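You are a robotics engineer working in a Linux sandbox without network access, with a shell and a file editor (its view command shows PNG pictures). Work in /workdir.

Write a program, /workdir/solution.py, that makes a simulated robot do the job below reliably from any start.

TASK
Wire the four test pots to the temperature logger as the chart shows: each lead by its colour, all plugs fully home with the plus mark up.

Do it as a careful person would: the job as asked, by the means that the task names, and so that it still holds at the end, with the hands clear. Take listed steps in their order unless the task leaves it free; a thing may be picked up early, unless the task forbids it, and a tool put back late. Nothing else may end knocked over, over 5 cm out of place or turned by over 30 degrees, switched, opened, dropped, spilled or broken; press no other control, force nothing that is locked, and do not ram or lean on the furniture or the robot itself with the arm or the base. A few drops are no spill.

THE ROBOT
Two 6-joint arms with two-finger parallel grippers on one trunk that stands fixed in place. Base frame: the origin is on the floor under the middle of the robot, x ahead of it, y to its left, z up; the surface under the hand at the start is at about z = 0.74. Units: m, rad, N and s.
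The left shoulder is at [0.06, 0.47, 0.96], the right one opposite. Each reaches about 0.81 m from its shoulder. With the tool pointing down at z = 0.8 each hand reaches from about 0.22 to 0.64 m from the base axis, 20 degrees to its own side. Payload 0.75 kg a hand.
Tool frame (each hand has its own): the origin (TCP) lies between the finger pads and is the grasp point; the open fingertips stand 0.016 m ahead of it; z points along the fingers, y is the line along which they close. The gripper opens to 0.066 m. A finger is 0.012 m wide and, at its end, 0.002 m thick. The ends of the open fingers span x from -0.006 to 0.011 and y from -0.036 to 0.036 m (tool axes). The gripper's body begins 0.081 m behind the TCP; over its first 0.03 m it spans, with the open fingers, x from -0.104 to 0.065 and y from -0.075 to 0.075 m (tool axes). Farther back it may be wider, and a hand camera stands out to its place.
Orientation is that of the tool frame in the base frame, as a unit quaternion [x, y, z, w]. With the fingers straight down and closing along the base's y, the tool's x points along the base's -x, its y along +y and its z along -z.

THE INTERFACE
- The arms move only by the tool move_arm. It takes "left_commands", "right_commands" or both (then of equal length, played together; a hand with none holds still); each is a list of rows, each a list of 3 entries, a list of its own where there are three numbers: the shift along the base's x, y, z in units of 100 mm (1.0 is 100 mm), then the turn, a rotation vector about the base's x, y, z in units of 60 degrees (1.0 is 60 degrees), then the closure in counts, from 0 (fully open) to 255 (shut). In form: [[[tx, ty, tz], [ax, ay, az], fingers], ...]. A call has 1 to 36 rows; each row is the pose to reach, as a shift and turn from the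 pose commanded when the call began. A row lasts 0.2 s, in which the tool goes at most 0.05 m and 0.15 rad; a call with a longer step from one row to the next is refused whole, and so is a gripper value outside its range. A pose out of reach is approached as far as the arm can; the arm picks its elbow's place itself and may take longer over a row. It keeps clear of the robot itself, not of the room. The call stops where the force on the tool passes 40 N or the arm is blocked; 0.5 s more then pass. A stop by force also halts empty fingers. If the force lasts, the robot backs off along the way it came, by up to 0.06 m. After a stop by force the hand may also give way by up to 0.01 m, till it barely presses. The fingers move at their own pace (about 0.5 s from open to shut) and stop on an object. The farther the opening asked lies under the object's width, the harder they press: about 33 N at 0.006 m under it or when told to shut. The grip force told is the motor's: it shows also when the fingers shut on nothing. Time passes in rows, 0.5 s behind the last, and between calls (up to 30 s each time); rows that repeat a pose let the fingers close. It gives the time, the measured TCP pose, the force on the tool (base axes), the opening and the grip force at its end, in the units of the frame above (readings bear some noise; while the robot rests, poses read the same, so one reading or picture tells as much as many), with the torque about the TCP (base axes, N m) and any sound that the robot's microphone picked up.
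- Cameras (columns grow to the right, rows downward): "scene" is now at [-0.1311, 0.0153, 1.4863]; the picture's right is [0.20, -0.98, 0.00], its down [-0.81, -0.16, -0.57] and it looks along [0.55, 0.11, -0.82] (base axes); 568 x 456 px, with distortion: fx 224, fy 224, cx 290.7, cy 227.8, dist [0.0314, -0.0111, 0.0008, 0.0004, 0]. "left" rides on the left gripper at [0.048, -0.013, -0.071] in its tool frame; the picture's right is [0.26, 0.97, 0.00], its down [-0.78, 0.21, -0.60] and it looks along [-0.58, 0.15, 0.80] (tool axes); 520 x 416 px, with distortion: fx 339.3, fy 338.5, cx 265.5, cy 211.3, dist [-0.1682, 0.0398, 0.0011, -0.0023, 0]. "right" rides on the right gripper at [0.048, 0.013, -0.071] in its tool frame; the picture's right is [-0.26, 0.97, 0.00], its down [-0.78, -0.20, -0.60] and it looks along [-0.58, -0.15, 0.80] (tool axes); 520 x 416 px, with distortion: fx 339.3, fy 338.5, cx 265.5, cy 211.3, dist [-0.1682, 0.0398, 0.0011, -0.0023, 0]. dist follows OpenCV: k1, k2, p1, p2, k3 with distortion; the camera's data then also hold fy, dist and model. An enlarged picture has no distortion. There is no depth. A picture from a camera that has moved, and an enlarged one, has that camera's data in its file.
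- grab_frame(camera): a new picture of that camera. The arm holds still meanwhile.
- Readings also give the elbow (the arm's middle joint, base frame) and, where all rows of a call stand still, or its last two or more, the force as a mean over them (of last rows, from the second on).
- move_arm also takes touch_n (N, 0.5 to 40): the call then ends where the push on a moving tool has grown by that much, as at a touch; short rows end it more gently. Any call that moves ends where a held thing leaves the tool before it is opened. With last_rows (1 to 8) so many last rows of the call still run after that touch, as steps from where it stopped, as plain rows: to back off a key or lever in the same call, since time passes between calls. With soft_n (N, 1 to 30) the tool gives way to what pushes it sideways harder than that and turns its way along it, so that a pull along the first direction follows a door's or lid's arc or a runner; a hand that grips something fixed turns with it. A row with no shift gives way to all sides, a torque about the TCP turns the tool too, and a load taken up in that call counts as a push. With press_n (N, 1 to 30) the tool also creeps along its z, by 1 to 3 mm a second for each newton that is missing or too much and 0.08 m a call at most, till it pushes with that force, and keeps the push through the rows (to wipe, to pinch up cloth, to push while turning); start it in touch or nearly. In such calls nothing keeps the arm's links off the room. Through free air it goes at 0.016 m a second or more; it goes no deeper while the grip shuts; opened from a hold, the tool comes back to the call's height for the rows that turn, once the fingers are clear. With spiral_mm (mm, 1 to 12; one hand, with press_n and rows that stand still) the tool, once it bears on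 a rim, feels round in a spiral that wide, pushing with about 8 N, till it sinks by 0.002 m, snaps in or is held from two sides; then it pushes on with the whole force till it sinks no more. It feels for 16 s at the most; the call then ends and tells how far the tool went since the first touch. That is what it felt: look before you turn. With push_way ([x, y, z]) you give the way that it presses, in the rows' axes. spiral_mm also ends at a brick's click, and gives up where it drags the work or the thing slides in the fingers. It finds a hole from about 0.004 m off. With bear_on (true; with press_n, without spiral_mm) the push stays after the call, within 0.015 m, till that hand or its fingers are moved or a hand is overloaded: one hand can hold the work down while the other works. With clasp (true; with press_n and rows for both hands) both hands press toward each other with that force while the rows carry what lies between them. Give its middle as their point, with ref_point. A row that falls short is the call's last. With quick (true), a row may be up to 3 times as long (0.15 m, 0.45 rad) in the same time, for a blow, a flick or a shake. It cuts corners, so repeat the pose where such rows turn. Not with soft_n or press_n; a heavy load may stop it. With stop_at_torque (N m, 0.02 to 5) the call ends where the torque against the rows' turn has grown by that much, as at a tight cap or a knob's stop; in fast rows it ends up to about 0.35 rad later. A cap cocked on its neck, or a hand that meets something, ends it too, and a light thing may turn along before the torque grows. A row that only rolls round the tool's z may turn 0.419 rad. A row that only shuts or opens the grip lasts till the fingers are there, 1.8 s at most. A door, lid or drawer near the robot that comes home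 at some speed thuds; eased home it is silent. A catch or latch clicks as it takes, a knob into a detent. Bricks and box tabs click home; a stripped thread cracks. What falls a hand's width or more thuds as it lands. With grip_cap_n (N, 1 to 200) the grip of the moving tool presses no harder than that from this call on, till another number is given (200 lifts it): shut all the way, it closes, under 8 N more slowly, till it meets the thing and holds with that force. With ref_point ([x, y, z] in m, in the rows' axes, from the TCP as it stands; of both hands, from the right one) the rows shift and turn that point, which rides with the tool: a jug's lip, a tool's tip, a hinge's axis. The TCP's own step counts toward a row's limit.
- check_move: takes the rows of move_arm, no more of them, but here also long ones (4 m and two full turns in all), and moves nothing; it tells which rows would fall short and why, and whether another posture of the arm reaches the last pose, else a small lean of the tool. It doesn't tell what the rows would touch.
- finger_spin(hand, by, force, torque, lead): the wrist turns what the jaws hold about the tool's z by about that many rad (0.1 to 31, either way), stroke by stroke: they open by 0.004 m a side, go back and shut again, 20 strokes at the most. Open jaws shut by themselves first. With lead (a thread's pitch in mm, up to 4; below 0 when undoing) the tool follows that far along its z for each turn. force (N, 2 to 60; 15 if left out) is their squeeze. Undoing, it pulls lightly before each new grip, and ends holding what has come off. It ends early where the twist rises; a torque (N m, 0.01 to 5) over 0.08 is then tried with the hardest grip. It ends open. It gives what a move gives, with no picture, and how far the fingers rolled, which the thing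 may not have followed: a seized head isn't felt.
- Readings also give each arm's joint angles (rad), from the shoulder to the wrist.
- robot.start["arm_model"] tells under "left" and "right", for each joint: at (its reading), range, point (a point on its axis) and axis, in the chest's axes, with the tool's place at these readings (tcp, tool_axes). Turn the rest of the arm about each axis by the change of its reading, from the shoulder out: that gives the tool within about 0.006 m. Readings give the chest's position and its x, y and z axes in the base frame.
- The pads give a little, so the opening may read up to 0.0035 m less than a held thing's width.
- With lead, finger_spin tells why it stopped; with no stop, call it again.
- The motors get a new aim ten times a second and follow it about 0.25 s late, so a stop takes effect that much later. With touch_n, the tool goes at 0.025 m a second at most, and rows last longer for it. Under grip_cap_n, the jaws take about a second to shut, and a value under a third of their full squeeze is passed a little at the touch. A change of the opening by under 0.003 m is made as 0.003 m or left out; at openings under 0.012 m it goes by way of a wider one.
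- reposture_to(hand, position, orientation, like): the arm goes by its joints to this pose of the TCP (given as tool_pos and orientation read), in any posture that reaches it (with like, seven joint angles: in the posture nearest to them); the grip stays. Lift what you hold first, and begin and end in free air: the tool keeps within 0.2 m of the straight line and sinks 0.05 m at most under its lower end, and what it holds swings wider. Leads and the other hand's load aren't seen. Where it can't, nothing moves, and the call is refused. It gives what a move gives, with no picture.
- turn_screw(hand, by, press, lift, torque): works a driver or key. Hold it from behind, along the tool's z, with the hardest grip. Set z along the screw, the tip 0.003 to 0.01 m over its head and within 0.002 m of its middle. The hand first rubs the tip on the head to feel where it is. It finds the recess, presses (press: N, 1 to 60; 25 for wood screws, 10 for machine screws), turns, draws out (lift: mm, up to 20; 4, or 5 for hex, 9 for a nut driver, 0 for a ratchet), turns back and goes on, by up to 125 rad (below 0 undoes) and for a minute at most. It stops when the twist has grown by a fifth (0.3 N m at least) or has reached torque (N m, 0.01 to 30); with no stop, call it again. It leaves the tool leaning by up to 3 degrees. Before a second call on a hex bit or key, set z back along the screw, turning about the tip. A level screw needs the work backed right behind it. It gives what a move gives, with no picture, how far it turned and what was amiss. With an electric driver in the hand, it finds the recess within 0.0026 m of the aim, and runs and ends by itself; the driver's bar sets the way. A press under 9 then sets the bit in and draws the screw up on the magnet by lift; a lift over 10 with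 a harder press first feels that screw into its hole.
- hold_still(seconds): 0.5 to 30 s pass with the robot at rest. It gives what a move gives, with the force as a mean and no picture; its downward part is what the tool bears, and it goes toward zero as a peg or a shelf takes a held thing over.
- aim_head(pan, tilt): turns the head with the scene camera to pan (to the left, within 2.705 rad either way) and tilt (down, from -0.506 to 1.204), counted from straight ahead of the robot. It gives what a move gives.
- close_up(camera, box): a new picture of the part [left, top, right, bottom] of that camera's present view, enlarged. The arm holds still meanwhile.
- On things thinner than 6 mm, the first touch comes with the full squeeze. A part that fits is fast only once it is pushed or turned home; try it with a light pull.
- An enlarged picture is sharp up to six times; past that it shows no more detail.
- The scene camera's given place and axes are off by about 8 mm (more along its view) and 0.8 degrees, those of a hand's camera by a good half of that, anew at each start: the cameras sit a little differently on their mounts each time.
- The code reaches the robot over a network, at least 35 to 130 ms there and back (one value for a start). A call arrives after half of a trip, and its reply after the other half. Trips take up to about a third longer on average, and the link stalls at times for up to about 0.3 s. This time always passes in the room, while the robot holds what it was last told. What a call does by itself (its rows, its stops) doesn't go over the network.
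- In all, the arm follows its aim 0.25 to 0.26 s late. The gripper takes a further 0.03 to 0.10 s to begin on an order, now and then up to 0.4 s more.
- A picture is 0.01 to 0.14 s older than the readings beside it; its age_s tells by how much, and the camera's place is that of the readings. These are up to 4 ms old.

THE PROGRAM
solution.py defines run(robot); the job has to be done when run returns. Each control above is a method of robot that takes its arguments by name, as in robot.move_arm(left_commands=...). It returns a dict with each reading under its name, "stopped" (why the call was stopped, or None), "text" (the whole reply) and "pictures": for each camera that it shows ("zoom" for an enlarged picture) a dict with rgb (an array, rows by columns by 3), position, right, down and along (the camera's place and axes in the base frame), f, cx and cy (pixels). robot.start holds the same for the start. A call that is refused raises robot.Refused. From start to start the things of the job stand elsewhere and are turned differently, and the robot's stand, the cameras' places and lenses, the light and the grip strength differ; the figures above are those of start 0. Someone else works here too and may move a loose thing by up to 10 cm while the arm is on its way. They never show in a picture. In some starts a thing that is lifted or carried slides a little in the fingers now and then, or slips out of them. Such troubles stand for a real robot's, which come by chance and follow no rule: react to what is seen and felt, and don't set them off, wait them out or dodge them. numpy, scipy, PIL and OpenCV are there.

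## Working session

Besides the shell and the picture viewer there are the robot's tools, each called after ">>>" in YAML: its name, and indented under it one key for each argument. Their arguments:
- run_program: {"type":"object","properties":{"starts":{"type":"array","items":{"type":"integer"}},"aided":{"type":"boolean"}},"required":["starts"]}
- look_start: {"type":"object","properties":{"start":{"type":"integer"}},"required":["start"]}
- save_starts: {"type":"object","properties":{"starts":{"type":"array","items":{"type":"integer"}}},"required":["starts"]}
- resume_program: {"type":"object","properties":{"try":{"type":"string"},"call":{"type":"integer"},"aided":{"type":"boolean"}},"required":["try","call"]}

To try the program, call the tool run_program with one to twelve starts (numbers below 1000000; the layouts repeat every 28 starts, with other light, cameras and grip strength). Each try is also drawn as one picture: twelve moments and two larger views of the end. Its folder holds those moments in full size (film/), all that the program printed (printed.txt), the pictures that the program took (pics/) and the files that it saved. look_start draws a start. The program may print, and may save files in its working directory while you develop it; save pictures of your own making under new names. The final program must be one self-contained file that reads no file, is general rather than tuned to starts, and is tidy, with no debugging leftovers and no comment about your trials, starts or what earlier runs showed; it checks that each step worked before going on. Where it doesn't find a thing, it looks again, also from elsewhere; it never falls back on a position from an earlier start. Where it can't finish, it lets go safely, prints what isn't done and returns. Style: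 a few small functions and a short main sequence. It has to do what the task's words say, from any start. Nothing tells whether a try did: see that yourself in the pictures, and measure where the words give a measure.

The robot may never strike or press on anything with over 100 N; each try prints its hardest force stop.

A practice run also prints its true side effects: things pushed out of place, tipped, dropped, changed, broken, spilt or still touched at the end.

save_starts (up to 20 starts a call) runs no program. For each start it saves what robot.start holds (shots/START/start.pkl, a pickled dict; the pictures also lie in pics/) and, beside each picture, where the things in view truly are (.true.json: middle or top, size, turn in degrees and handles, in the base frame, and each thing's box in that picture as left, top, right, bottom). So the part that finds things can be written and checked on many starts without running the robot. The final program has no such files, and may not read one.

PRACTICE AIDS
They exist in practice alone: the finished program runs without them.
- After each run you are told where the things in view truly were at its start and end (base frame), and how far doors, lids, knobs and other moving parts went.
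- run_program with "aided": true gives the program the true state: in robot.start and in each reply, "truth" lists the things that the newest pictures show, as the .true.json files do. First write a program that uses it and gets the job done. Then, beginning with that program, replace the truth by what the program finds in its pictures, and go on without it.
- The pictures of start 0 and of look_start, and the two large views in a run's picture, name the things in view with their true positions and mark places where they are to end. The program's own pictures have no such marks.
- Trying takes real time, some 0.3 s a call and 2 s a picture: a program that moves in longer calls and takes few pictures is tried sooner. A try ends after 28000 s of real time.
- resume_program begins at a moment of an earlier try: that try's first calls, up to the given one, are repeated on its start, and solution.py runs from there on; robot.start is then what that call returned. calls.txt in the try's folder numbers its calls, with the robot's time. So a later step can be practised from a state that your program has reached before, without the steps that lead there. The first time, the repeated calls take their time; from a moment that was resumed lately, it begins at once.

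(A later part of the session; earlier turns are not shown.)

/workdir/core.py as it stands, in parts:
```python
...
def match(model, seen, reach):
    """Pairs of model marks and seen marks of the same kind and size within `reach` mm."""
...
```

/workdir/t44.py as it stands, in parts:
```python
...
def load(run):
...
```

View /workdir/v/b.png

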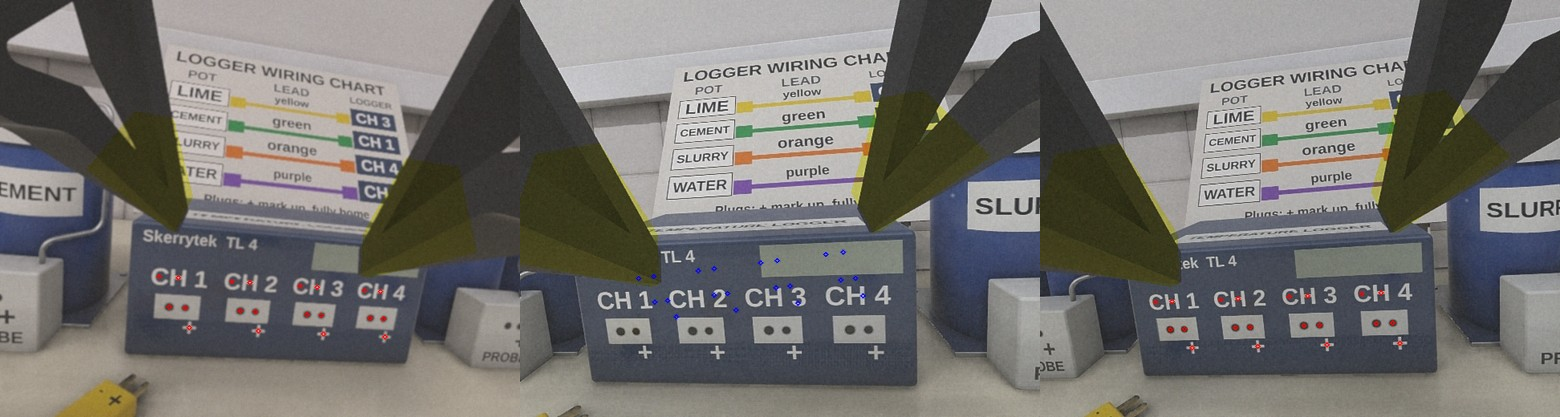

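```bash
cd /workdir && cat > t45.py <<'E'
# unusual lines in the replies
import pickle,glob,sys,re,numpy as np
for f in sorted(sum([glob.glob(f'runs/{r}_*/rec.pkl') for r in sys.argv[1:]],[])):
    F=open(f,'rb'); n=-1; prev=None
    while True:
        try: e=pickle.load(F)
        except Exception: break
        n+=1
        if e[0]!='move_arm': continue
        side='left' if 'left_commands' in e[1] else 'right'
        for l in e[2]['text'].split('\n'):
            if re.match(r'(time_s|left_|right_|chest|head pan|heard|picture|stopped|sound)',l) or not l.strip() or 'force on the tool passed' in l or 'snap' in l: continue
            q=e[2][side+'_joint angles']
            print(f.split('/')[1],n,len(e[1][side+'_commands']),'grip',e[1][side+'_commands'][-1][2],l[:230],[k for k in e[2] if not re.match('left_|right_|chest|head p|time_s|pictures|text',k)],e[2]['stopped'],np.round(q[3:6],2))
E
python3 t45.py 026 027 029 030 031 | sed 's/out of reach, approached as far as the arm can//' | cut -c1-290 | head -50
```

```text
026_start58 1 16 grip 0 left joints allow a turn about the tool's z of: [2.618, -3.316] ['stopped', "left joints allow a turn about the tool's z of"] None [2.11 0.02 1.38]
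026_start58 3 18 grip 0 right joints allow a turn about the tool's z of: [3.316, -2.618] ['stopped', "right joints allow a turn about the tool's z of"] None [2.1  0.02 1.39]
026_start58 12 19 grip 0 left joints allow a turn about the tool's z of: [4.712, -1.222] ['stopped', "left joints allow a turn about the tool's z of"] None [ 1.81 -1.15  0.63]
026_start58 14 19 grip 0 left joints allow a turn about the tool's z of: [2.793, -3.316] ['stopped', "left joints allow a turn about the tool's z of"] None [ 2.12 -0.04  1.35]
026_start58 15 21 grip 0 right joints allow a turn about the tool's z of: [1.396, -4.538] ['stopped', "right joints allow a turn about the tool's z of"] None [ 1.55 -1.02  0.7 ]
026_start58 17 21 grip 0 right joints allow a turn about the tool's z of: [3.142, -2.793] ['stopped', "right joints allow a turn about the tool's z of"] None [2.07 0.   1.42]
026_start58 21 18 grip 0 left joints allow a turn about the tool's z of: [4.887, -1.222] ['stopped', "left joints allow a turn about the tool's z of"] None [ 1.74 -0.96  0.74]
026_start58 23 4 grip 0 left joints allow a turn about the tool's z of: [4.887, -1.222] ['stopped', "left joints allow a turn about the tool's z of"] None [ 1.76 -1.03  0.63]
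026_start58 25 3 grip 0 left joints allow a turn about the tool's z of: [4.887, -1.047] ['stopped', "left joints allow a turn about the tool's z of"] None [ 1.76 -1.07  0.61]
026_start58 26 1 grip 120 left joints allow a turn about the tool's z of: [4.887, -1.047] ['stopped', "left joints allow a turn about the tool's z of"] None [ 1.75 -1.07  0.61]
026_start58 28 6 grip 120 left joints allow a turn about the tool's z of: [4.887, -1.047] ['stopped', "left joints allow a turn about the tool's z of"] None [ 1.76 -1.09  0.6 ]
026_start58 29 1 grip 255 left joints allow a turn about the tool's z of: [4.887, -1.047] ['stopped', "left joints allow a turn about the tool's z of"] None [ 1.75 -1.1   0.59]
026_start58 31 20 grip 255 left joints allow a turn about the tool's z of: [4.538, -1.396] ['stopped', "left joints allow a turn about the tool's z of"] None [ 1.17 -0.76  0.86]
026_start58 33 9 grip 255 left joints allow a turn about the tool's z of: [4.363, -1.571] ['stopped', "left joints allow a turn about the tool's z of"] None [ 1.18 -0.72  0.83]
026_start58 35 7 grip 255 left joints allow a turn about the tool's z of: [4.363, -1.571] ['stopped', "left joints allow a turn about the tool's z of"] None [ 1.1  -0.69  0.85]
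026_start58 37 5 grip 255 left joints allow a turn about the tool's z of: [4.363, -1.571] ['stopped', "left joints allow a turn about the tool's z of"] None [ 1.06 -0.71  0.85]
026_start58 39 4 grip 255 left joints allow a turn about the tool's z of: [4.363, -1.745] ['stopped', "left joints allow a turn about the tool's z of"] None [ 1.03 -0.69  0.85]
026_start58 41 1 grip 255 left joints allow a turn about the tool's z of: [4.363, -1.745] ['stopped', "left joints allow a turn about the tool's z of"] None [ 1.02 -0.68  0.85]
026_start58 42 1 grip 255 left joints allow a turn about the tool's z of: [4.363, -1.745] ['stopped', "left joints allow a turn about the tool's z of"] None [ 1.02 -0.68  0.85]
026_start58 43 1 grip 255 left joints allow a turn about the tool's z of: [4.363, -1.745] ['stopped', "left joints allow a turn about the tool's z of"] None [ 1.   -0.68  0.86]
026_start58 44 1 grip 255 left joints allow a turn about the tool's z of: [4.363, -1.745] ['stopped', "left joints allow a turn about the tool's z of"] None [ 1.   -0.67  0.86]
026_start58 45 1 grip 255 left joints allow a turn about the tool's z of: [4.363, -1.745] ['stopped', "left joints allow a turn about the tool's z of"] None [ 1.   -0.67  0.86]
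026_start58 46 1 grip 255 left joints allow a turn about the tool's z of: [4.363, -1.745] ['stopped', "left joints allow a turn about the tool's z of"] None [ 0.99 -0.67  0.86]
026_start58 47 1 grip 255 left joints allow a turn about the tool's z of: [4.363, -1.745] ['stopped', "left joints allow a turn about the tool's z of"] None [ 0.99 -0.67  0.86]
026_start58 48 1 grip 255 left joints allow a turn about the tool's z of: [4.189, -1.745] ['stopped', "left joints allow a turn about the tool's z of"] None [ 0.97 -0.66  0.87]
026_start58 49 1 grip 255 left joints allow a turn about the tool's z of: [4.189, -1.745] ['stopped', "left joints allow a turn about the tool's z of"] None [ 0.96 -0.66  0.87]
026_start58 50 2 grip 255 left joints allow a turn about the tool's z of: [4.189, -1.745] ['stopped', "left joints allow a turn about the tool's z of"] None [ 0.95 -0.66  0.88]
026_start58 51 2 grip 255 left joints allow a turn about the tool's z of: [4.189, -1.745] ['stopped', "left joints allow a turn about the tool's z of"] None [ 0.95 -0.66  0.87]
026_start58 52 2 grip 255 left joints allow a turn about the tool's z of: [4.189, -1.745] ['stopped', "left joints allow a turn about the tool's z of"] None [ 0.93 -0.66  0.88]
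026_start58 53 2 grip 255 left joints allow a turn about the tool's z of: [4.189, -1.745] ['stopped', "left joints allow a turn about the tool's z of", 'heard'] None [ 0.92 -0.66  0.88]
026_start58 54 4 grip 255 left joints allow a turn about the tool's z of: [4.189, -1.745] ['stopped', "left joints allow a turn about the tool's z of"] None [ 0.92 -0.66  0.88]
026_start58 55 1 grip 100 left joints allow a turn about the tool's z of: [4.189, -1.745] ['stopped', "left joints allow a turn about the tool's z of"] None [ 0.92 -0.66  0.88]
026_start58 56 9 grip 100 left joints allow a turn about the tool's z of: [4.189, -1.745] ['stopped', "left joints allow a turn about the tool's z of"] None [ 1.04 -0.64  0.96]
026_start58 57 22 grip 0 left joints allow a turn about the tool's z of: [2.618, -3.316] ['stopped', "left joints allow a turn about the tool's z of"] None [2.09 0.   1.38]
026_start58 61 15 grip 0 right joints allow a turn about the tool's z of: [1.222, -4.712] ['stopped', "right joints allow a turn about the tool's z of"] None [ 2.11 -0.81  0.62]
026_start58 63 4 grip 0 right joints allow a turn about the tool's z of: [1.222, -4.887] ['stopped', "right joints allow a turn about the tool's z of"] None [ 2.12 -0.88  0.54]
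026_start58 65 3 grip 0 right joints allow a turn about the tool's z of: [1.047, -4.887] ['stopped', "right joints allow a turn about the tool's z of"] None [ 2.13 -0.96  0.48]
026_start58 66 1 grip 120 right joints allow a turn about the tool's z of: [1.047, -4.887] ['stopped', "right joints allow a turn about the tool's z of"] None [ 2.13 -0.95  0.48]
026_start58 68 6 grip 120 right joints allow a turn about the tool's z of: [1.047, -5.061] ['stopped', "right joints allow a turn about the tool's z of"] None [ 2.12 -1.02  0.48]
026_start58 69 1 grip 255 right joints allow a turn about the tool's z of: [1.047, -5.061] ['stopped', "right joints allow a turn about the tool's z of"] None [ 2.12 -1.02  0.48]
026_start58 71 22 grip 255 right joints allow a turn about the tool's z of: [1.222, -4.712] ['stopped', "right joints allow a turn about the tool's z of"] None [ 1.88 -0.78  0.63]
026_start58 72 6 grip 255 right joints allow a turn about the tool's z of: [1.222, -4.887] ['stopped', "right joints allow a turn about the tool's z of"] None [ 1.88 -0.82  0.6 ]
026_start58 73 2 grip 255 right joints allow a turn about the tool's z of: [1.222, -4.887] ['stopped', "right joints allow a turn about the tool's z of"] None [ 1.88 -0.83  0.6 ]
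026_start58 74 1 grip 100 right joints allow a turn about the tool's z of: [1.222, -4.887] ['stopped', "right joints allow a turn about the tool's z of"] None [ 1.88 -0.83  0.6 ]
026_start58 75 9 grip 100 right joints allow a turn about the tool's z of: [1.396, -4.712] ['stopped', "right joints allow a turn about the tool's z of"] None [ 1.87 -0.67  0.72]
026_start58 76 18 grip 0 right joints allow a turn about the tool's z of: [3.142, -2.793] ['stopped', "right joints allow a turn about the tool's z of"] None [2.08 0.   1.41]
026_start58 80 16 grip 0 left hand : row 13 (row 13: the arm can't take that pose from this posture; short by 0.023 m and 0.07 rad) ['stopped', 'left hand out of reach, approached as far as the arm can', "left joints allow a turn about the tool's z of"] None [2.66 1.01 0.03]
026_start58 80 16 grip 0 left joints allow a turn about the tool's z of: [3.665, -5.411] ['stopped', 'left hand ', "left joints allow a turn about the tool's z of"] None [2.66 1.01 0.03]
026_start58 82 6 grip 0 left joints allow a turn about the tool's z of: [2.269, -3.665] ['stopped', "left joints allow a turn about the tool's z of"] None [ 2.53  0.97 -0.25]
026_start58 84 4 grip 0 left joints allow a turn about the tool's z of: [2.094, -3.142] ['stopped', "left joints allow a turn about the tool's z of"] None [ 2.55  0.71 -0.3 ]Traceback (most recent call last):
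  File "/workdir/t45.py", line 14, in <module>
    print(f.split('/')[1],n,len(e[1][side+'_commands']),'grip',e[1][side+'_commands'][-1][2],l[:230],[k for k in e[2] if not re.match('left_|right_|chest|head p|time_s|pictures|text',k)],e[2]['stopped'],np.round(q[3:6],2))
    ~~~~~^^^^^^^^^^^^^^^^^^^^^^^^^^^^^^^^^^^^^^^^^^^^^^^^^^^^^^^^^^^^^^^^^^^^^^^^^^^^^^^^^^^^^^^^^^^^^^^^^^^^^^^^^^^^^^^^^^^^^^^^^^^^^^^^^^^^^^^^^^^^^^^^^^^^^^^^^^^^^^^^^^^^^^^^^^^^^^^^^^^^^^^^^^^^^^^^^^^^^^^^^^^^^^^^^^^^^
BrokenPipeError: [Errno 32] Broken pipe
```

```bash
cd /workdir && cat > t45.py <<'E'
# unusual lines in the replies
import pickle,glob,sys,re,numpy as np
np.set_printoptions(precision=2,suppress=True)
for f in sorted(sum([glob.glob(f'runs/{r}_*/rec.pkl') for r in sys.argv[1:]],[])):
    F=open(f,'rb'); n=-1; prev={}
    while True:
        try: e=pickle.load(F)
        except Exception: break
        n+=1
        if e[0]!='move_arm': continue
        side='left' if 'left_commands' in e[1] else 'right'
        rows=e[1][side+'_commands']; p=np.array(e[2][side+'_tool_pos']); q=np.array(e[2][side+'_joint angles'])[[0,1,3,4,5,6]]
        for l in e[2]['text'].split('\n'):
            if re.match(r'(time_s|left_|right_|chest|head pan|heard|picture|stopped|sound)',l) or not l.strip() or 'force on the tool passed' in l or 'snap' in l or 'allow a turn' in l: continue
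            print(f.split('/')[1],n,len(rows),'grip',rows[-1][2],l.split('arm can:')[-1][:120].replace("the arm can't take that pose from this posture",''),prev[side][1][2:],q[2:],'off',((p-prev[side][0])*1000-np.array(rows[-1][0])*100).round())
        prev[side]=p,q
E
python3 t45.py 027 029 030 031 | cut -c1-220 | head -40
```

```text
027_start82 31 28 grip 255  row 16 (row 16: ; short by 0.007 m and 0.052 rad) [ 2.05  1.21  0.32 -1.74] [ 2.46  1.05  0.04 -1.1 ] off [32. 17. 39.]
027_start82 32 16 grip 255  row 2 (row 2: ; short by 0.004 m and 0.017 rad) [ 2.46  1.05  0.04 -1.1 ] [ 2.47  1.02  0.01 -1.04] off [27. 17. 52.]
027_start87 67 1 grip 255 stops so far: 1, the hardest at 43 N [ 2.28 -1.34  0.26  1.95] [ 2.28 -1.36  0.26  1.98] off [ 2. -2.  1.]
027_start87 68 2 grip 255 stops so far: 1, the hardest at 43 N [ 2.28 -1.36  0.26  1.98] [ 2.28 -1.36  0.26  1.97] off [-0. -0. -0.]
027_start87 69 1 grip 100 stops so far: 1, the hardest at 43 N [ 2.28 -1.36  0.26  1.97] [ 2.28 -1.35  0.26  1.97] off [-1.  0. -0.]
027_start87 70 9 grip 100 stops so far: 1, the hardest at 43 N [ 2.28 -1.35  0.26  1.97] [ 2.38 -0.86  0.4   1.52] off [ 2.  0. -5.]
027_start87 71 14 grip 0 stops so far: 1, the hardest at 43 N [ 2.38 -0.86  0.4   1.52] [ 2.13 -0.02  1.36 -0.23] off [-3.  4.  8.]
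027_start87 75 16 grip 0 stops so far: 1, the hardest at 43 N [ 2.13 -0.02  1.36 -0.23] [ 2.37 -1.22  0.37  1.88] off [-0. -6.  1.]
027_start87 77 4 grip 0 stops so far: 1, the hardest at 43 N [ 2.37 -1.22  0.37  1.88] [ 2.33 -1.43  0.32  2.06] off [-1.  1. -1.]
027_start87 79 3 grip 0 stops so far: 1, the hardest at 43 N [ 2.33 -1.43  0.32  2.06] [ 2.33 -1.57  0.3   2.2 ] off [0. 0. 0.]
027_start87 80 1 grip 120 stops so far: 1, the hardest at 43 N [ 2.33 -1.57  0.3   2.2 ] [ 2.32 -1.54  0.29  2.16] off [ 0.  1. -0.]
027_start87 82 6 grip 120 stops so far: 1, the hardest at 43 N [ 2.32 -1.54  0.29  2.16] [ 2.32 -1.65  0.31  2.3 ] off [ 0. -0.  2.]
027_start87 83 1 grip 255 stops so far: 2, the hardest at 43 N [ 2.32 -1.65  0.31  2.3 ] [ 2.32 -1.64  0.31  2.28] off [ 1. -3.  0.]
027_start87 84 2 grip 255 stops so far: 2, the hardest at 43 N [ 2.32 -1.64  0.31  2.28] [ 2.32 -1.65  0.31  2.29] off [1. 0. 0.]
027_start87 85 1 grip 100 stops so far: 2, the hardest at 43 N [ 2.32 -1.65  0.31  2.29] [ 2.32 -1.64  0.31  2.29] off [-0. -0. -0.]
027_start87 86 9 grip 100 stops so far: 2, the hardest at 43 N [ 2.32 -1.64  0.31  2.29] [ 2.42 -1.09  0.41  1.79] off [ 1. -0. -5.]
027_start87 87 16 grip 0 stops so far: 2, the hardest at 43 N [ 2.42 -1.09  0.41  1.79] [ 2.13 -0.02  1.34 -0.23] off [-1.  3.  5.]
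027_start87 91 16 grip 0 stops so far: 2, the hardest at 43 N [ 2.13 -0.02  1.34 -0.23] [ 2.09 -0.65  0.53  1.42] off [ 1. -6.  1.]
027_start87 93 4 grip 0 stops so far: 2, the hardest at 43 N [ 2.09 -0.65  0.53  1.42] [ 2.06 -0.66  0.44  1.37] off [-3.  1. -1.]
027_start87 95 3 grip 0 stops so far: 2, the hardest at 43 N [ 2.06 -0.66  0.44  1.37] [ 2.05 -0.7   0.41  1.42] off [1. 0. 0.]
027_start87 96 1 grip 120 stops so far: 2, the hardest at 43 N [ 2.05 -0.7   0.41  1.42] [ 2.05 -0.72  0.41  1.43] off [ 1. -0.  0.]
027_start87 98 6 grip 120 stops so far: 2, the hardest at 43 N [ 2.05 -0.72  0.41  1.43] [ 2.06 -0.78  0.38  1.49] off [ 0. -2.  2.]
027_start87 99 1 grip 255 stops so far: 2, the hardest at 43 N [ 2.06 -0.78  0.38  1.49] [ 2.06 -0.78  0.38  1.49] off [ 0. -1. -0.]
027_start87 101 18 grip 255 stops so far: 2, the hardest at 43 N [ 2.06 -0.78  0.38  1.49] [ 2.32 -0.87  0.41  1.79] off [2. 6. 2.]
027_start87 102 6 grip 255 stops so far: 2, the hardest at 43 N [ 2.32 -0.87  0.41  1.79] [ 2.31 -0.93  0.38  1.86] off [-2. -5. -2.]
027_start87 103 2 grip 255 stops so far: 2, the hardest at 43 N [ 2.31 -0.93  0.38  1.86] [ 2.3  -0.9   0.38  1.83] off [-2. -1. -5.]
027_start87 104 1 grip 100 stops so far: 2, the hardest at 43 N [ 2.3  -0.9   0.38  1.83] [ 2.3  -0.91  0.38  1.84] off [1. 0. 1.]
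027_start87 105 9 grip 100 stops so far: 2, the hardest at 43 N [ 2.3  -0.91  0.38  1.84] [ 2.28 -0.59  0.56  1.48] off [-2. -1. -7.]
027_start87 106 15 grip 0 stops so far: 2, the hardest at 43 N [ 2.28 -0.59  0.56  1.48] [ 2.13 -0.01  1.35 -0.24] off [ 1.  7. 10.]
027_start87 110 14 grip 0 stops so far: 2, the hardest at 43 N [ 2.13 -0.01  1.35 -0.24] [ 2.28 -0.71  0.4   1.33] off [ 1. -6.  1.]
027_start87 112 4 grip 0 stops so far: 2, the hardest at 43 N [ 2.28 -0.71  0.4   1.33] [ 2.25 -0.76  0.32  1.35] off [-2.  1. -0.]
027_start87 114 3 grip 0 stops so far: 2, the hardest at 43 N [ 2.25 -0.76  0.32  1.35] [ 2.25 -0.89  0.28  1.49] off [ 4. -0.  2.]
027_start87 115 1 grip 120 stops so far: 2, the hardest at 43 N [ 2.25 -0.89  0.28  1.49] [ 2.25 -0.91  0.28  1.51] off [ 1.  0. -1.]
027_start87 117 6 grip 120 stops so far: 2, the hardest at 43 N [ 2.25 -0.91  0.28  1.51] [ 2.25 -0.98  0.26  1.58] off [-0.  0.  3.]
027_start87 118 1 grip 255 stops so far: 2, the hardest at 43 N [ 2.25 -0.98  0.26  1.58] [ 2.25 -0.97  0.27  1.56] off [ 0. -3. -0.]
027_start87 120 19 grip 255 stops so far: 2, the hardest at 43 N [ 2.25 -0.97  0.27  1.56] [ 2.56 -1.17  0.25  1.86] off [ 1.  6. -1.]
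027_start87 121 6 grip 255 stops so far: 2, the hardest at 43 N [ 2.56 -1.17  0.25  1.86] [ 2.55 -1.42  0.22  2.12] off [-3. -4. -1.]
027_start87 122 2 grip 255 stops so far: 2, the hardest at 43 N [ 2.55 -1.42  0.22  2.12] [ 2.55 -1.4   0.22  2.1 ] off [-2. -1. -6.]
027_start87 123 1 grip 100 stops so far: 2, the hardest at 43 N [ 2.55 -1.4   0.22  2.1 ] [ 2.55 -1.39  0.22  2.09] off [0. 0. 0.]
027_start87 124 10 grip 100 stops so far: 2, the hardest at 43 N [ 2.55 -1.39  0.22  2.09] [ 2.52 -0.62  0.41  1.29] off [-1. -1. -3.]Traceback (most recent call last):
  File "/workdir/t45.py", line 15, in <module>
    print(f.split('/')[1],n,len(rows),'grip',rows[-1][2],l.split('arm can:')[-1][:120].replace("the arm can't take that pose from this posture",''),prev[side][1][2:],q[2:],'off',((p-prev[side][0])*1000-np.array(rows[-1][0])*100).round())
    ~~~~~^^^^^^^^^^^^^^^^^^^^^^^^^^^^^^^^^^^^^^^^^^^^^^^^^^^^^^^^^^^^^^^^^^^^^^^^^^^^^^^^^^^^^^^^^^^^^^^^^^^^^^^^^^^^^^^^^^^^^^^^^^^^^^^^^^^^^^^^^^^^^^^^^^^^^^^^^^^^^^^^^^^^^^^^^^^^^^^^^^^^^^^^^^^^^^^^^^^^^^^^^^^^^^^^^^^^^^^^^^^^^^^^^^^^
BrokenPipeError: [Errno 32] Broken pipe
```

```bash
cd /workdir && sed -i "s/or 'allow a turn' in l/or 'allow a turn' in l or 'stops so far' in l/" t45.py && python3 t45.py 026 027 029 030 031 > /tmp/o.txt; wc -l /tmp/o.txt; cut -c1-200 /tmp/o.txt | head -40
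```

```text
17 /tmp/o.txt
026_start58 80 16 grip 0  row 13 (row 13: ; short by 0.023 m and 0.07 rad) [ 2.09  0.    1.38 -0.29] [ 2.66  1.01  0.03 -0.83] off [-9. 42. 38.]
026_start58 95 21 grip 0  row 5 (row 5: ; short by 0.007 m and 0.017 rad) [ 2.37  2.13 -0.63 -1.21] [ 2.79  2.18 -0.05 -1.63] off [  -9. -223. -103.]
026_start59 320 18 grip 0  row 13 (row 13: ; short by 0.016 m and 0.052 rad) [ 2.09  0.07  1.4  -0.37] [ 2.74  0.92  0.04 -0.42] off [-8. 61. 69.]
026_start65 506 35 grip 255  row 31 (row 31: joint 4 at its end (1 is at the shoulder); short by 0.004 m and 0.035 rad) [ 0.99 -0.68  0.87  1.33] [ 2.16 -0.14 -0.04  0.21] off [ 0. -2. 25.]
027_start82 31 28 grip 255  row 16 (row 16: ; short by 0.007 m and 0.052 rad) [ 2.05  1.21  0.32 -1.74] [ 2.46  1.05  0.04 -1.1 ] off [32. 17. 39.]
027_start82 32 16 grip 255  row 2 (row 2: ; short by 0.004 m and 0.017 rad) [ 2.46  1.05  0.04 -1.1 ] [ 2.47  1.02  0.01 -1.04] off [27. 17. 52.]
029_start280 178 34 grip 255  row 27 (row 27: ; short by 0.005 m and 0.017 rad) [ 2.49 -1.24  0.35  2.2 ] [ 2.77 -0.22  0.01  0.61] off [ 0.  3. 23.]
029_start280 380 36 grip 255  row 13 (row 13: ; short by 0.003 m and 0.017 rad) [ 2.79  0.64 -0.28 -0.25] [ 2.79  0.5  -0.01 -0.12] off [ -2. 192.  29.]
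029_start297 394 36 grip 120  row 12 (row 12: joint 6 at its end (1 is at the shoulder); short by 0.004 m and 0.035 rad) [ 2.67 -2.51  0.2   2.81] [ 2.66 -2.73  0.12  3.05] off [ 24. -12.   8.]
030_start317 280 16 grip 0  row 12 (row 12: ; short by 0.012 m and 0.035 rad) [ 2.1   0.08  1.37 -0.32] [ 2.58  1.03  0.02 -0.72] off [-25.  37.  51.]
030_start317 282 7 grip 0  row 1 (row 1: ; short by 0.014 m and 0.035 rad) [ 2.58  1.03  0.02 -0.72] [ 2.58  1.02  0.01 -0.71] off [-40.  45.  53.]
030_start317 301 20 grip 0  row 6 (row 6: ; short by 0.025 m and 0.052 rad) [ 2.02  2.26 -0.68 -1.5 ] [ 2.59  1.73 -0.01 -1.29] off [  51. -228.  -98.]
031_start362 199 16 grip 0  row 12 (row 12: ; short by 0.024 m and 0.087 rad) [ 2.16  0.06  1.3  -0.23] [ 2.67  0.93  0.02 -0.5 ] off [-15. -64.  45.]
031_start363 27 17 grip 0  row 12 (row 12: ; short by 0.006 m and 0.017 rad) [ 2.12  0.02  1.36 -0.27] [ 2.85  0.65  0.05 -0.18] off [-5. 41. 51.]
031_start363 36 18 grip 0  row 13 (row 13: ; short by 0.015 m and 0.052 rad) [ 2.14  0.01  1.33 -0.28] [2.85 0.38 0.04 0.09] off [-5. 46. 53.]
031_start363 57 30 grip 255  row 15 (row 15: ; short by 0.017 m and 0.017 rad) [ 2.64 -1.96  0.27  2.63] [ 2.8  -1.33  0.01  1.44] off [ 18. -56.  37.]
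031_start363 292 16 grip 0  row 12 (row 12: ; short by 0.005 m and 0.017 rad) [ 2.14  0.01  1.32 -0.29] [ 2.89  0.74  0.04 -0.43] off [-0. 11. 47.]
```

```bash
cd /workdir && cat > t46.py <<'E'
# wrist flips
import pickle,glob,sys,re,numpy as np
np.set_printoptions(precision=2,suppress=True)
for f in sorted(sum([glob.glob(f'runs/{r}_*/rec.pkl') for r in sys.argv[1:]],[])):
    F=open(f,'rb'); n=-1; prev={}
    while True:
        try: e=pickle.load(F)
        except Exception: break
        n+=1
        if e[0]!='move_arm': continue
        side='left' if 'left_commands' in e[1] else 'right'
        rows=e[1][side+'_commands']; p=np.array(e[2][side+'_tool_pos']); q=np.array(e[2][side+'_joint angles'])[[0,1,3,4,5,6]]
        short='out of reach' in e[2]['text']
        if side in prev and (short or q[4]*prev[side][1][4]<0):
            print(f.split('/')[1],n,len(rows),'grip',rows[-1][2],'SHORT' if short else 'ok',prev[side][1][2:],q[2:],p)
        prev[side]=p,q
E
python3 t46.py 026 027 029 030 031 > /tmp/o.txt; grep -c ok /tmp/o.txt; grep -c SHORT /tmp/o.txt; grep ok /tmp/o.txt | head -50
```

```text
48
17
026_start58 82 6 grip 0 ok [ 2.66  1.01  0.03 -0.83] [ 2.53  0.97 -0.25 -0.71] [0.34 0.28 0.79]
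026_start58 99 25 grip 0 ok [ 2.79  2.18 -0.05 -1.63] [ 1.79 -0.69  0.8   1.83] [0.42 0.18 0.8 ]
026_start62 319 13 grip 0 ok [ 2.02  0.07  1.49 -0.35] [ 2.48  0.69 -0.07 -0.6 ] [ 0.38 -0.31  0.8 ]
026_start62 329 30 grip 255 ok [ 2.42  0.29 -0.22 -0.22] [ 1.34 -0.69  0.93  1.56] [ 0.35 -0.01  0.76]
026_start65 335 17 grip 0 ok [ 2.1   0.07  1.38 -0.33] [ 2.24  1.05 -0.12 -0.95] [0.37 0.17 0.81]
026_start65 345 36 grip 255 ok [ 2.18  0.51 -0.23 -0.38] [ 1.15 -0.72  0.91  1.5 ] [ 0.41 -0.01  0.78]
026_start65 511 19 grip 0 ok [ 2.28  1.92 -0.18 -1.78] [ 2.12 -0.04  1.35 -0.26] [0.3  0.54 1.  ]
027_start93 410 18 grip 0 ok [ 2.14  0.05  1.31 -0.32] [ 2.25  1.2  -0.13 -1.11] [0.38 0.18 0.81]
027_start93 420 36 grip 255 ok [ 2.19  0.61 -0.26 -0.45] [ 1.17 -0.73  0.92  1.51] [ 0.41 -0.01  0.79]
027_start97 40 16 grip 0 ok [ 2.1   0.04  1.39 -0.34] [ 2.32  1.03 -0.15 -0.88] [0.38 0.21 0.81]
027_start97 50 32 grip 255 ok [ 2.25  0.56 -0.24 -0.39] [ 1.17 -0.75  0.92  1.49] [0.42 0.   0.78]
029_start280 179 9 grip 255 ok [ 2.77 -0.22  0.01  0.61] [ 2.79  0.5  -0.26 -0.13] [0.29 0.42 0.76]
029_start280 182 18 grip 100 ok [ 2.79  0.49 -0.26 -0.13] [ 2.77 -0.46  0.26  0.79] [0.28 0.42 0.83]
029_start280 376 26 grip 120 ok [ 2.79 -2.27  0.21  2.65] [ 2.79  0.65 -0.27 -0.25] [0.29 0.42 0.76]
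029_start280 382 36 grip 255 ok [ 2.78  0.51 -0.01 -0.12] [ 2.37 -0.91  0.35  1.74] [0.3  0.24 0.77]
029_start284 224 15 grip 0 ok [ 2.15 -0.09  1.3  -0.25] [ 2.66  1.19 -0.24 -0.95] [0.31 0.31 0.81]
029_start284 235 36 grip 255 ok [ 2.61  0.52 -0.38 -0.23] [ 1.58 -0.78  0.76  1.73] [0.32 0.02 0.78]
029_start291 72 34 grip 255 ok [ 2.19 -1.03  0.46  1.85] [ 2.74  0.96 -0.24 -0.54] [0.29 0.38 0.77]
029_start291 76 21 grip 100 ok [ 2.73  0.68 -0.31 -0.25] [ 2.72 -0.96  0.25  1.34] [0.3  0.38 0.83]
029_start298 386 19 grip 0 ok [ 2.06  0.1   1.44 -0.33] [ 2.33  1.57 -0.14 -1.29] [0.31 0.16 0.81]
029_start298 397 36 grip 255 ok [ 2.28  0.84 -0.2  -0.56] [ 1.08 -0.62  1.02  1.42] [0.42 0.01 0.78]
029_start304 400 36 grip 255 ok [ 2.71 -1.69  0.29  2.5 ] [ 2.78 -0.38 -0.09  0.32] [0.29 0.5  0.77]
029_start304 404 17 grip 100 ok [ 2.78 -0.09 -0.19  0.03] [ 2.75  0.39  0.24 -0.45] [0.3  0.49 0.83]
030_start317 284 7 grip 0 ok [ 2.58  1.02  0.01 -0.71] [ 2.36  1.37 -0.32 -0.95] [0.42 0.35 0.78]
030_start317 302 16 grip 0 ok [ 2.59  1.73 -0.01 -1.29] [ 2.14  0.07  1.32 -0.36] [0.3  0.54 1.  ]
030_start320 264 17 grip 0 ok [ 2.12  0.03  1.36 -0.28] [ 2.44  1.57 -0.33 -1.09] [ 0.33 -0.24  0.81]
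030_start320 277 34 grip 255 ok [ 2.41  0.8  -0.34 -0.42] [ 1.32 -0.74  0.84  1.62] [ 0.38 -0.    0.77]
030_start325 21 14 grip 0 ok [ 2.12 -0.01  1.35 -0.24] [ 2.56 -0.36 -0.17  0.29] [0.39 0.37 0.81]
030_start325 42 16 grip 0 ok [ 2.68  1.44 -0.34 -0.99] [ 2.14 -0.02  1.33 -0.25] [0.3  0.54 0.99]
030_start326 300 14 grip 0 ok [ 2.08  0.06  1.4  -0.3 ] [ 2.62  1.06 -0.25 -0.72] [ 0.32 -0.3   0.81]
030_start326 314 30 grip 255 ok [ 2.54  0.56 -0.38 -0.25] [ 1.25 -0.67  0.9   1.61] [0.33 0.03 0.76]
030_start326 398 17 grip 0 ok [ 2.09  0.11  1.4  -0.38] [ 2.22 -0.68 -0.03  0.62] [0.37 0.17 0.8 ]
030_start326 414 30 grip 255 ok [ 2.15 -0.12 -0.14  0.09] [ 1.13 -0.68  0.98  1.45] [0.42 0.01 0.77]
031_start353 284 13 grip 0 ok [ 2.08  0.02  1.4  -0.26] [ 2.57 -0.41 -0.16  0.33] [0.38 0.38 0.81]
031_start353 307 18 grip 0 ok [ 2.6   1.88 -0.51 -1.05] [ 2.12  0.    1.35 -0.25] [0.3  0.54 1.  ]
031_start360 341 29 grip 255 ok [ 2.46  1.5   0.38 -2.25] [ 2.81  0.91 -0.23 -0.52] [0.29 0.44 0.77]
031_start360 347 20 grip 100 ok [ 2.81  0.7  -0.31 -0.28] [ 2.78 -0.7   0.27  1.07] [0.29 0.44 0.83]
031_start360 352 14 grip 0 ok [ 2.11  0.11  1.38 -0.3 ] [ 2.52 -0.7  -0.21  0.51] [0.4  0.56 0.81]
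031_start360 374 13 grip 0 ok [ 2.81 -0.09 -0.21  0.04] [ 2.11  0.1   1.38 -0.3 ] [0.31 0.53 0.99]
031_start360 477 19 grip 0 ok [ 2.81  1.66  0.17 -1.86] [ 2.8  -0.76 -0.17  0.52] [0.3  0.44 0.79]
031_start360 489 32 grip 255 ok [ 2.8  -0.41 -0.34  0.11] [ 2.24 -0.94  0.53  1.98] [0.3  0.21 0.76]
031_start362 201 8 grip 0 ok [ 2.67  0.93  0.02 -0.5 ] [ 2.36  1.68 -0.4  -1.06] [ 0.38 -0.28  0.8 ]
031_start362 213 35 grip 255 ok [ 2.37  1.3  -0.4  -0.64] [ 1.23 -0.64  0.91  1.67] [0.33 0.04 0.77]
031_start362 541 36 grip 255 ok [ 2.2  -1.84  0.42  2.51] [ 2.72  0.45 -0.47  0.15] [0.34 0.37 0.79]
031_start362 549 15 grip 0 ok [ 2.72  1.19 -0.41 -0.63] [ 2.14  0.05  1.33 -0.28] [0.3  0.53 0.99]
031_start363 62 36 grip 255 ok [ 2.83 -0.29 -0.1   0.24] [ 2.84  0.56  0.02 -0.59] [0.27 0.48 0.79]
031_start363 294 6 grip 0 ok [ 2.89  0.74  0.04 -0.43] [ 2.84  1.   -0.39 -0.46] [0.3  0.49 0.79]
031_start363 316 17 grip 0 ok [ 2.68  1.8  -0.31 -1.41] [ 2.15  0.01  1.31 -0.29] [0.3  0.54 0.99]
```

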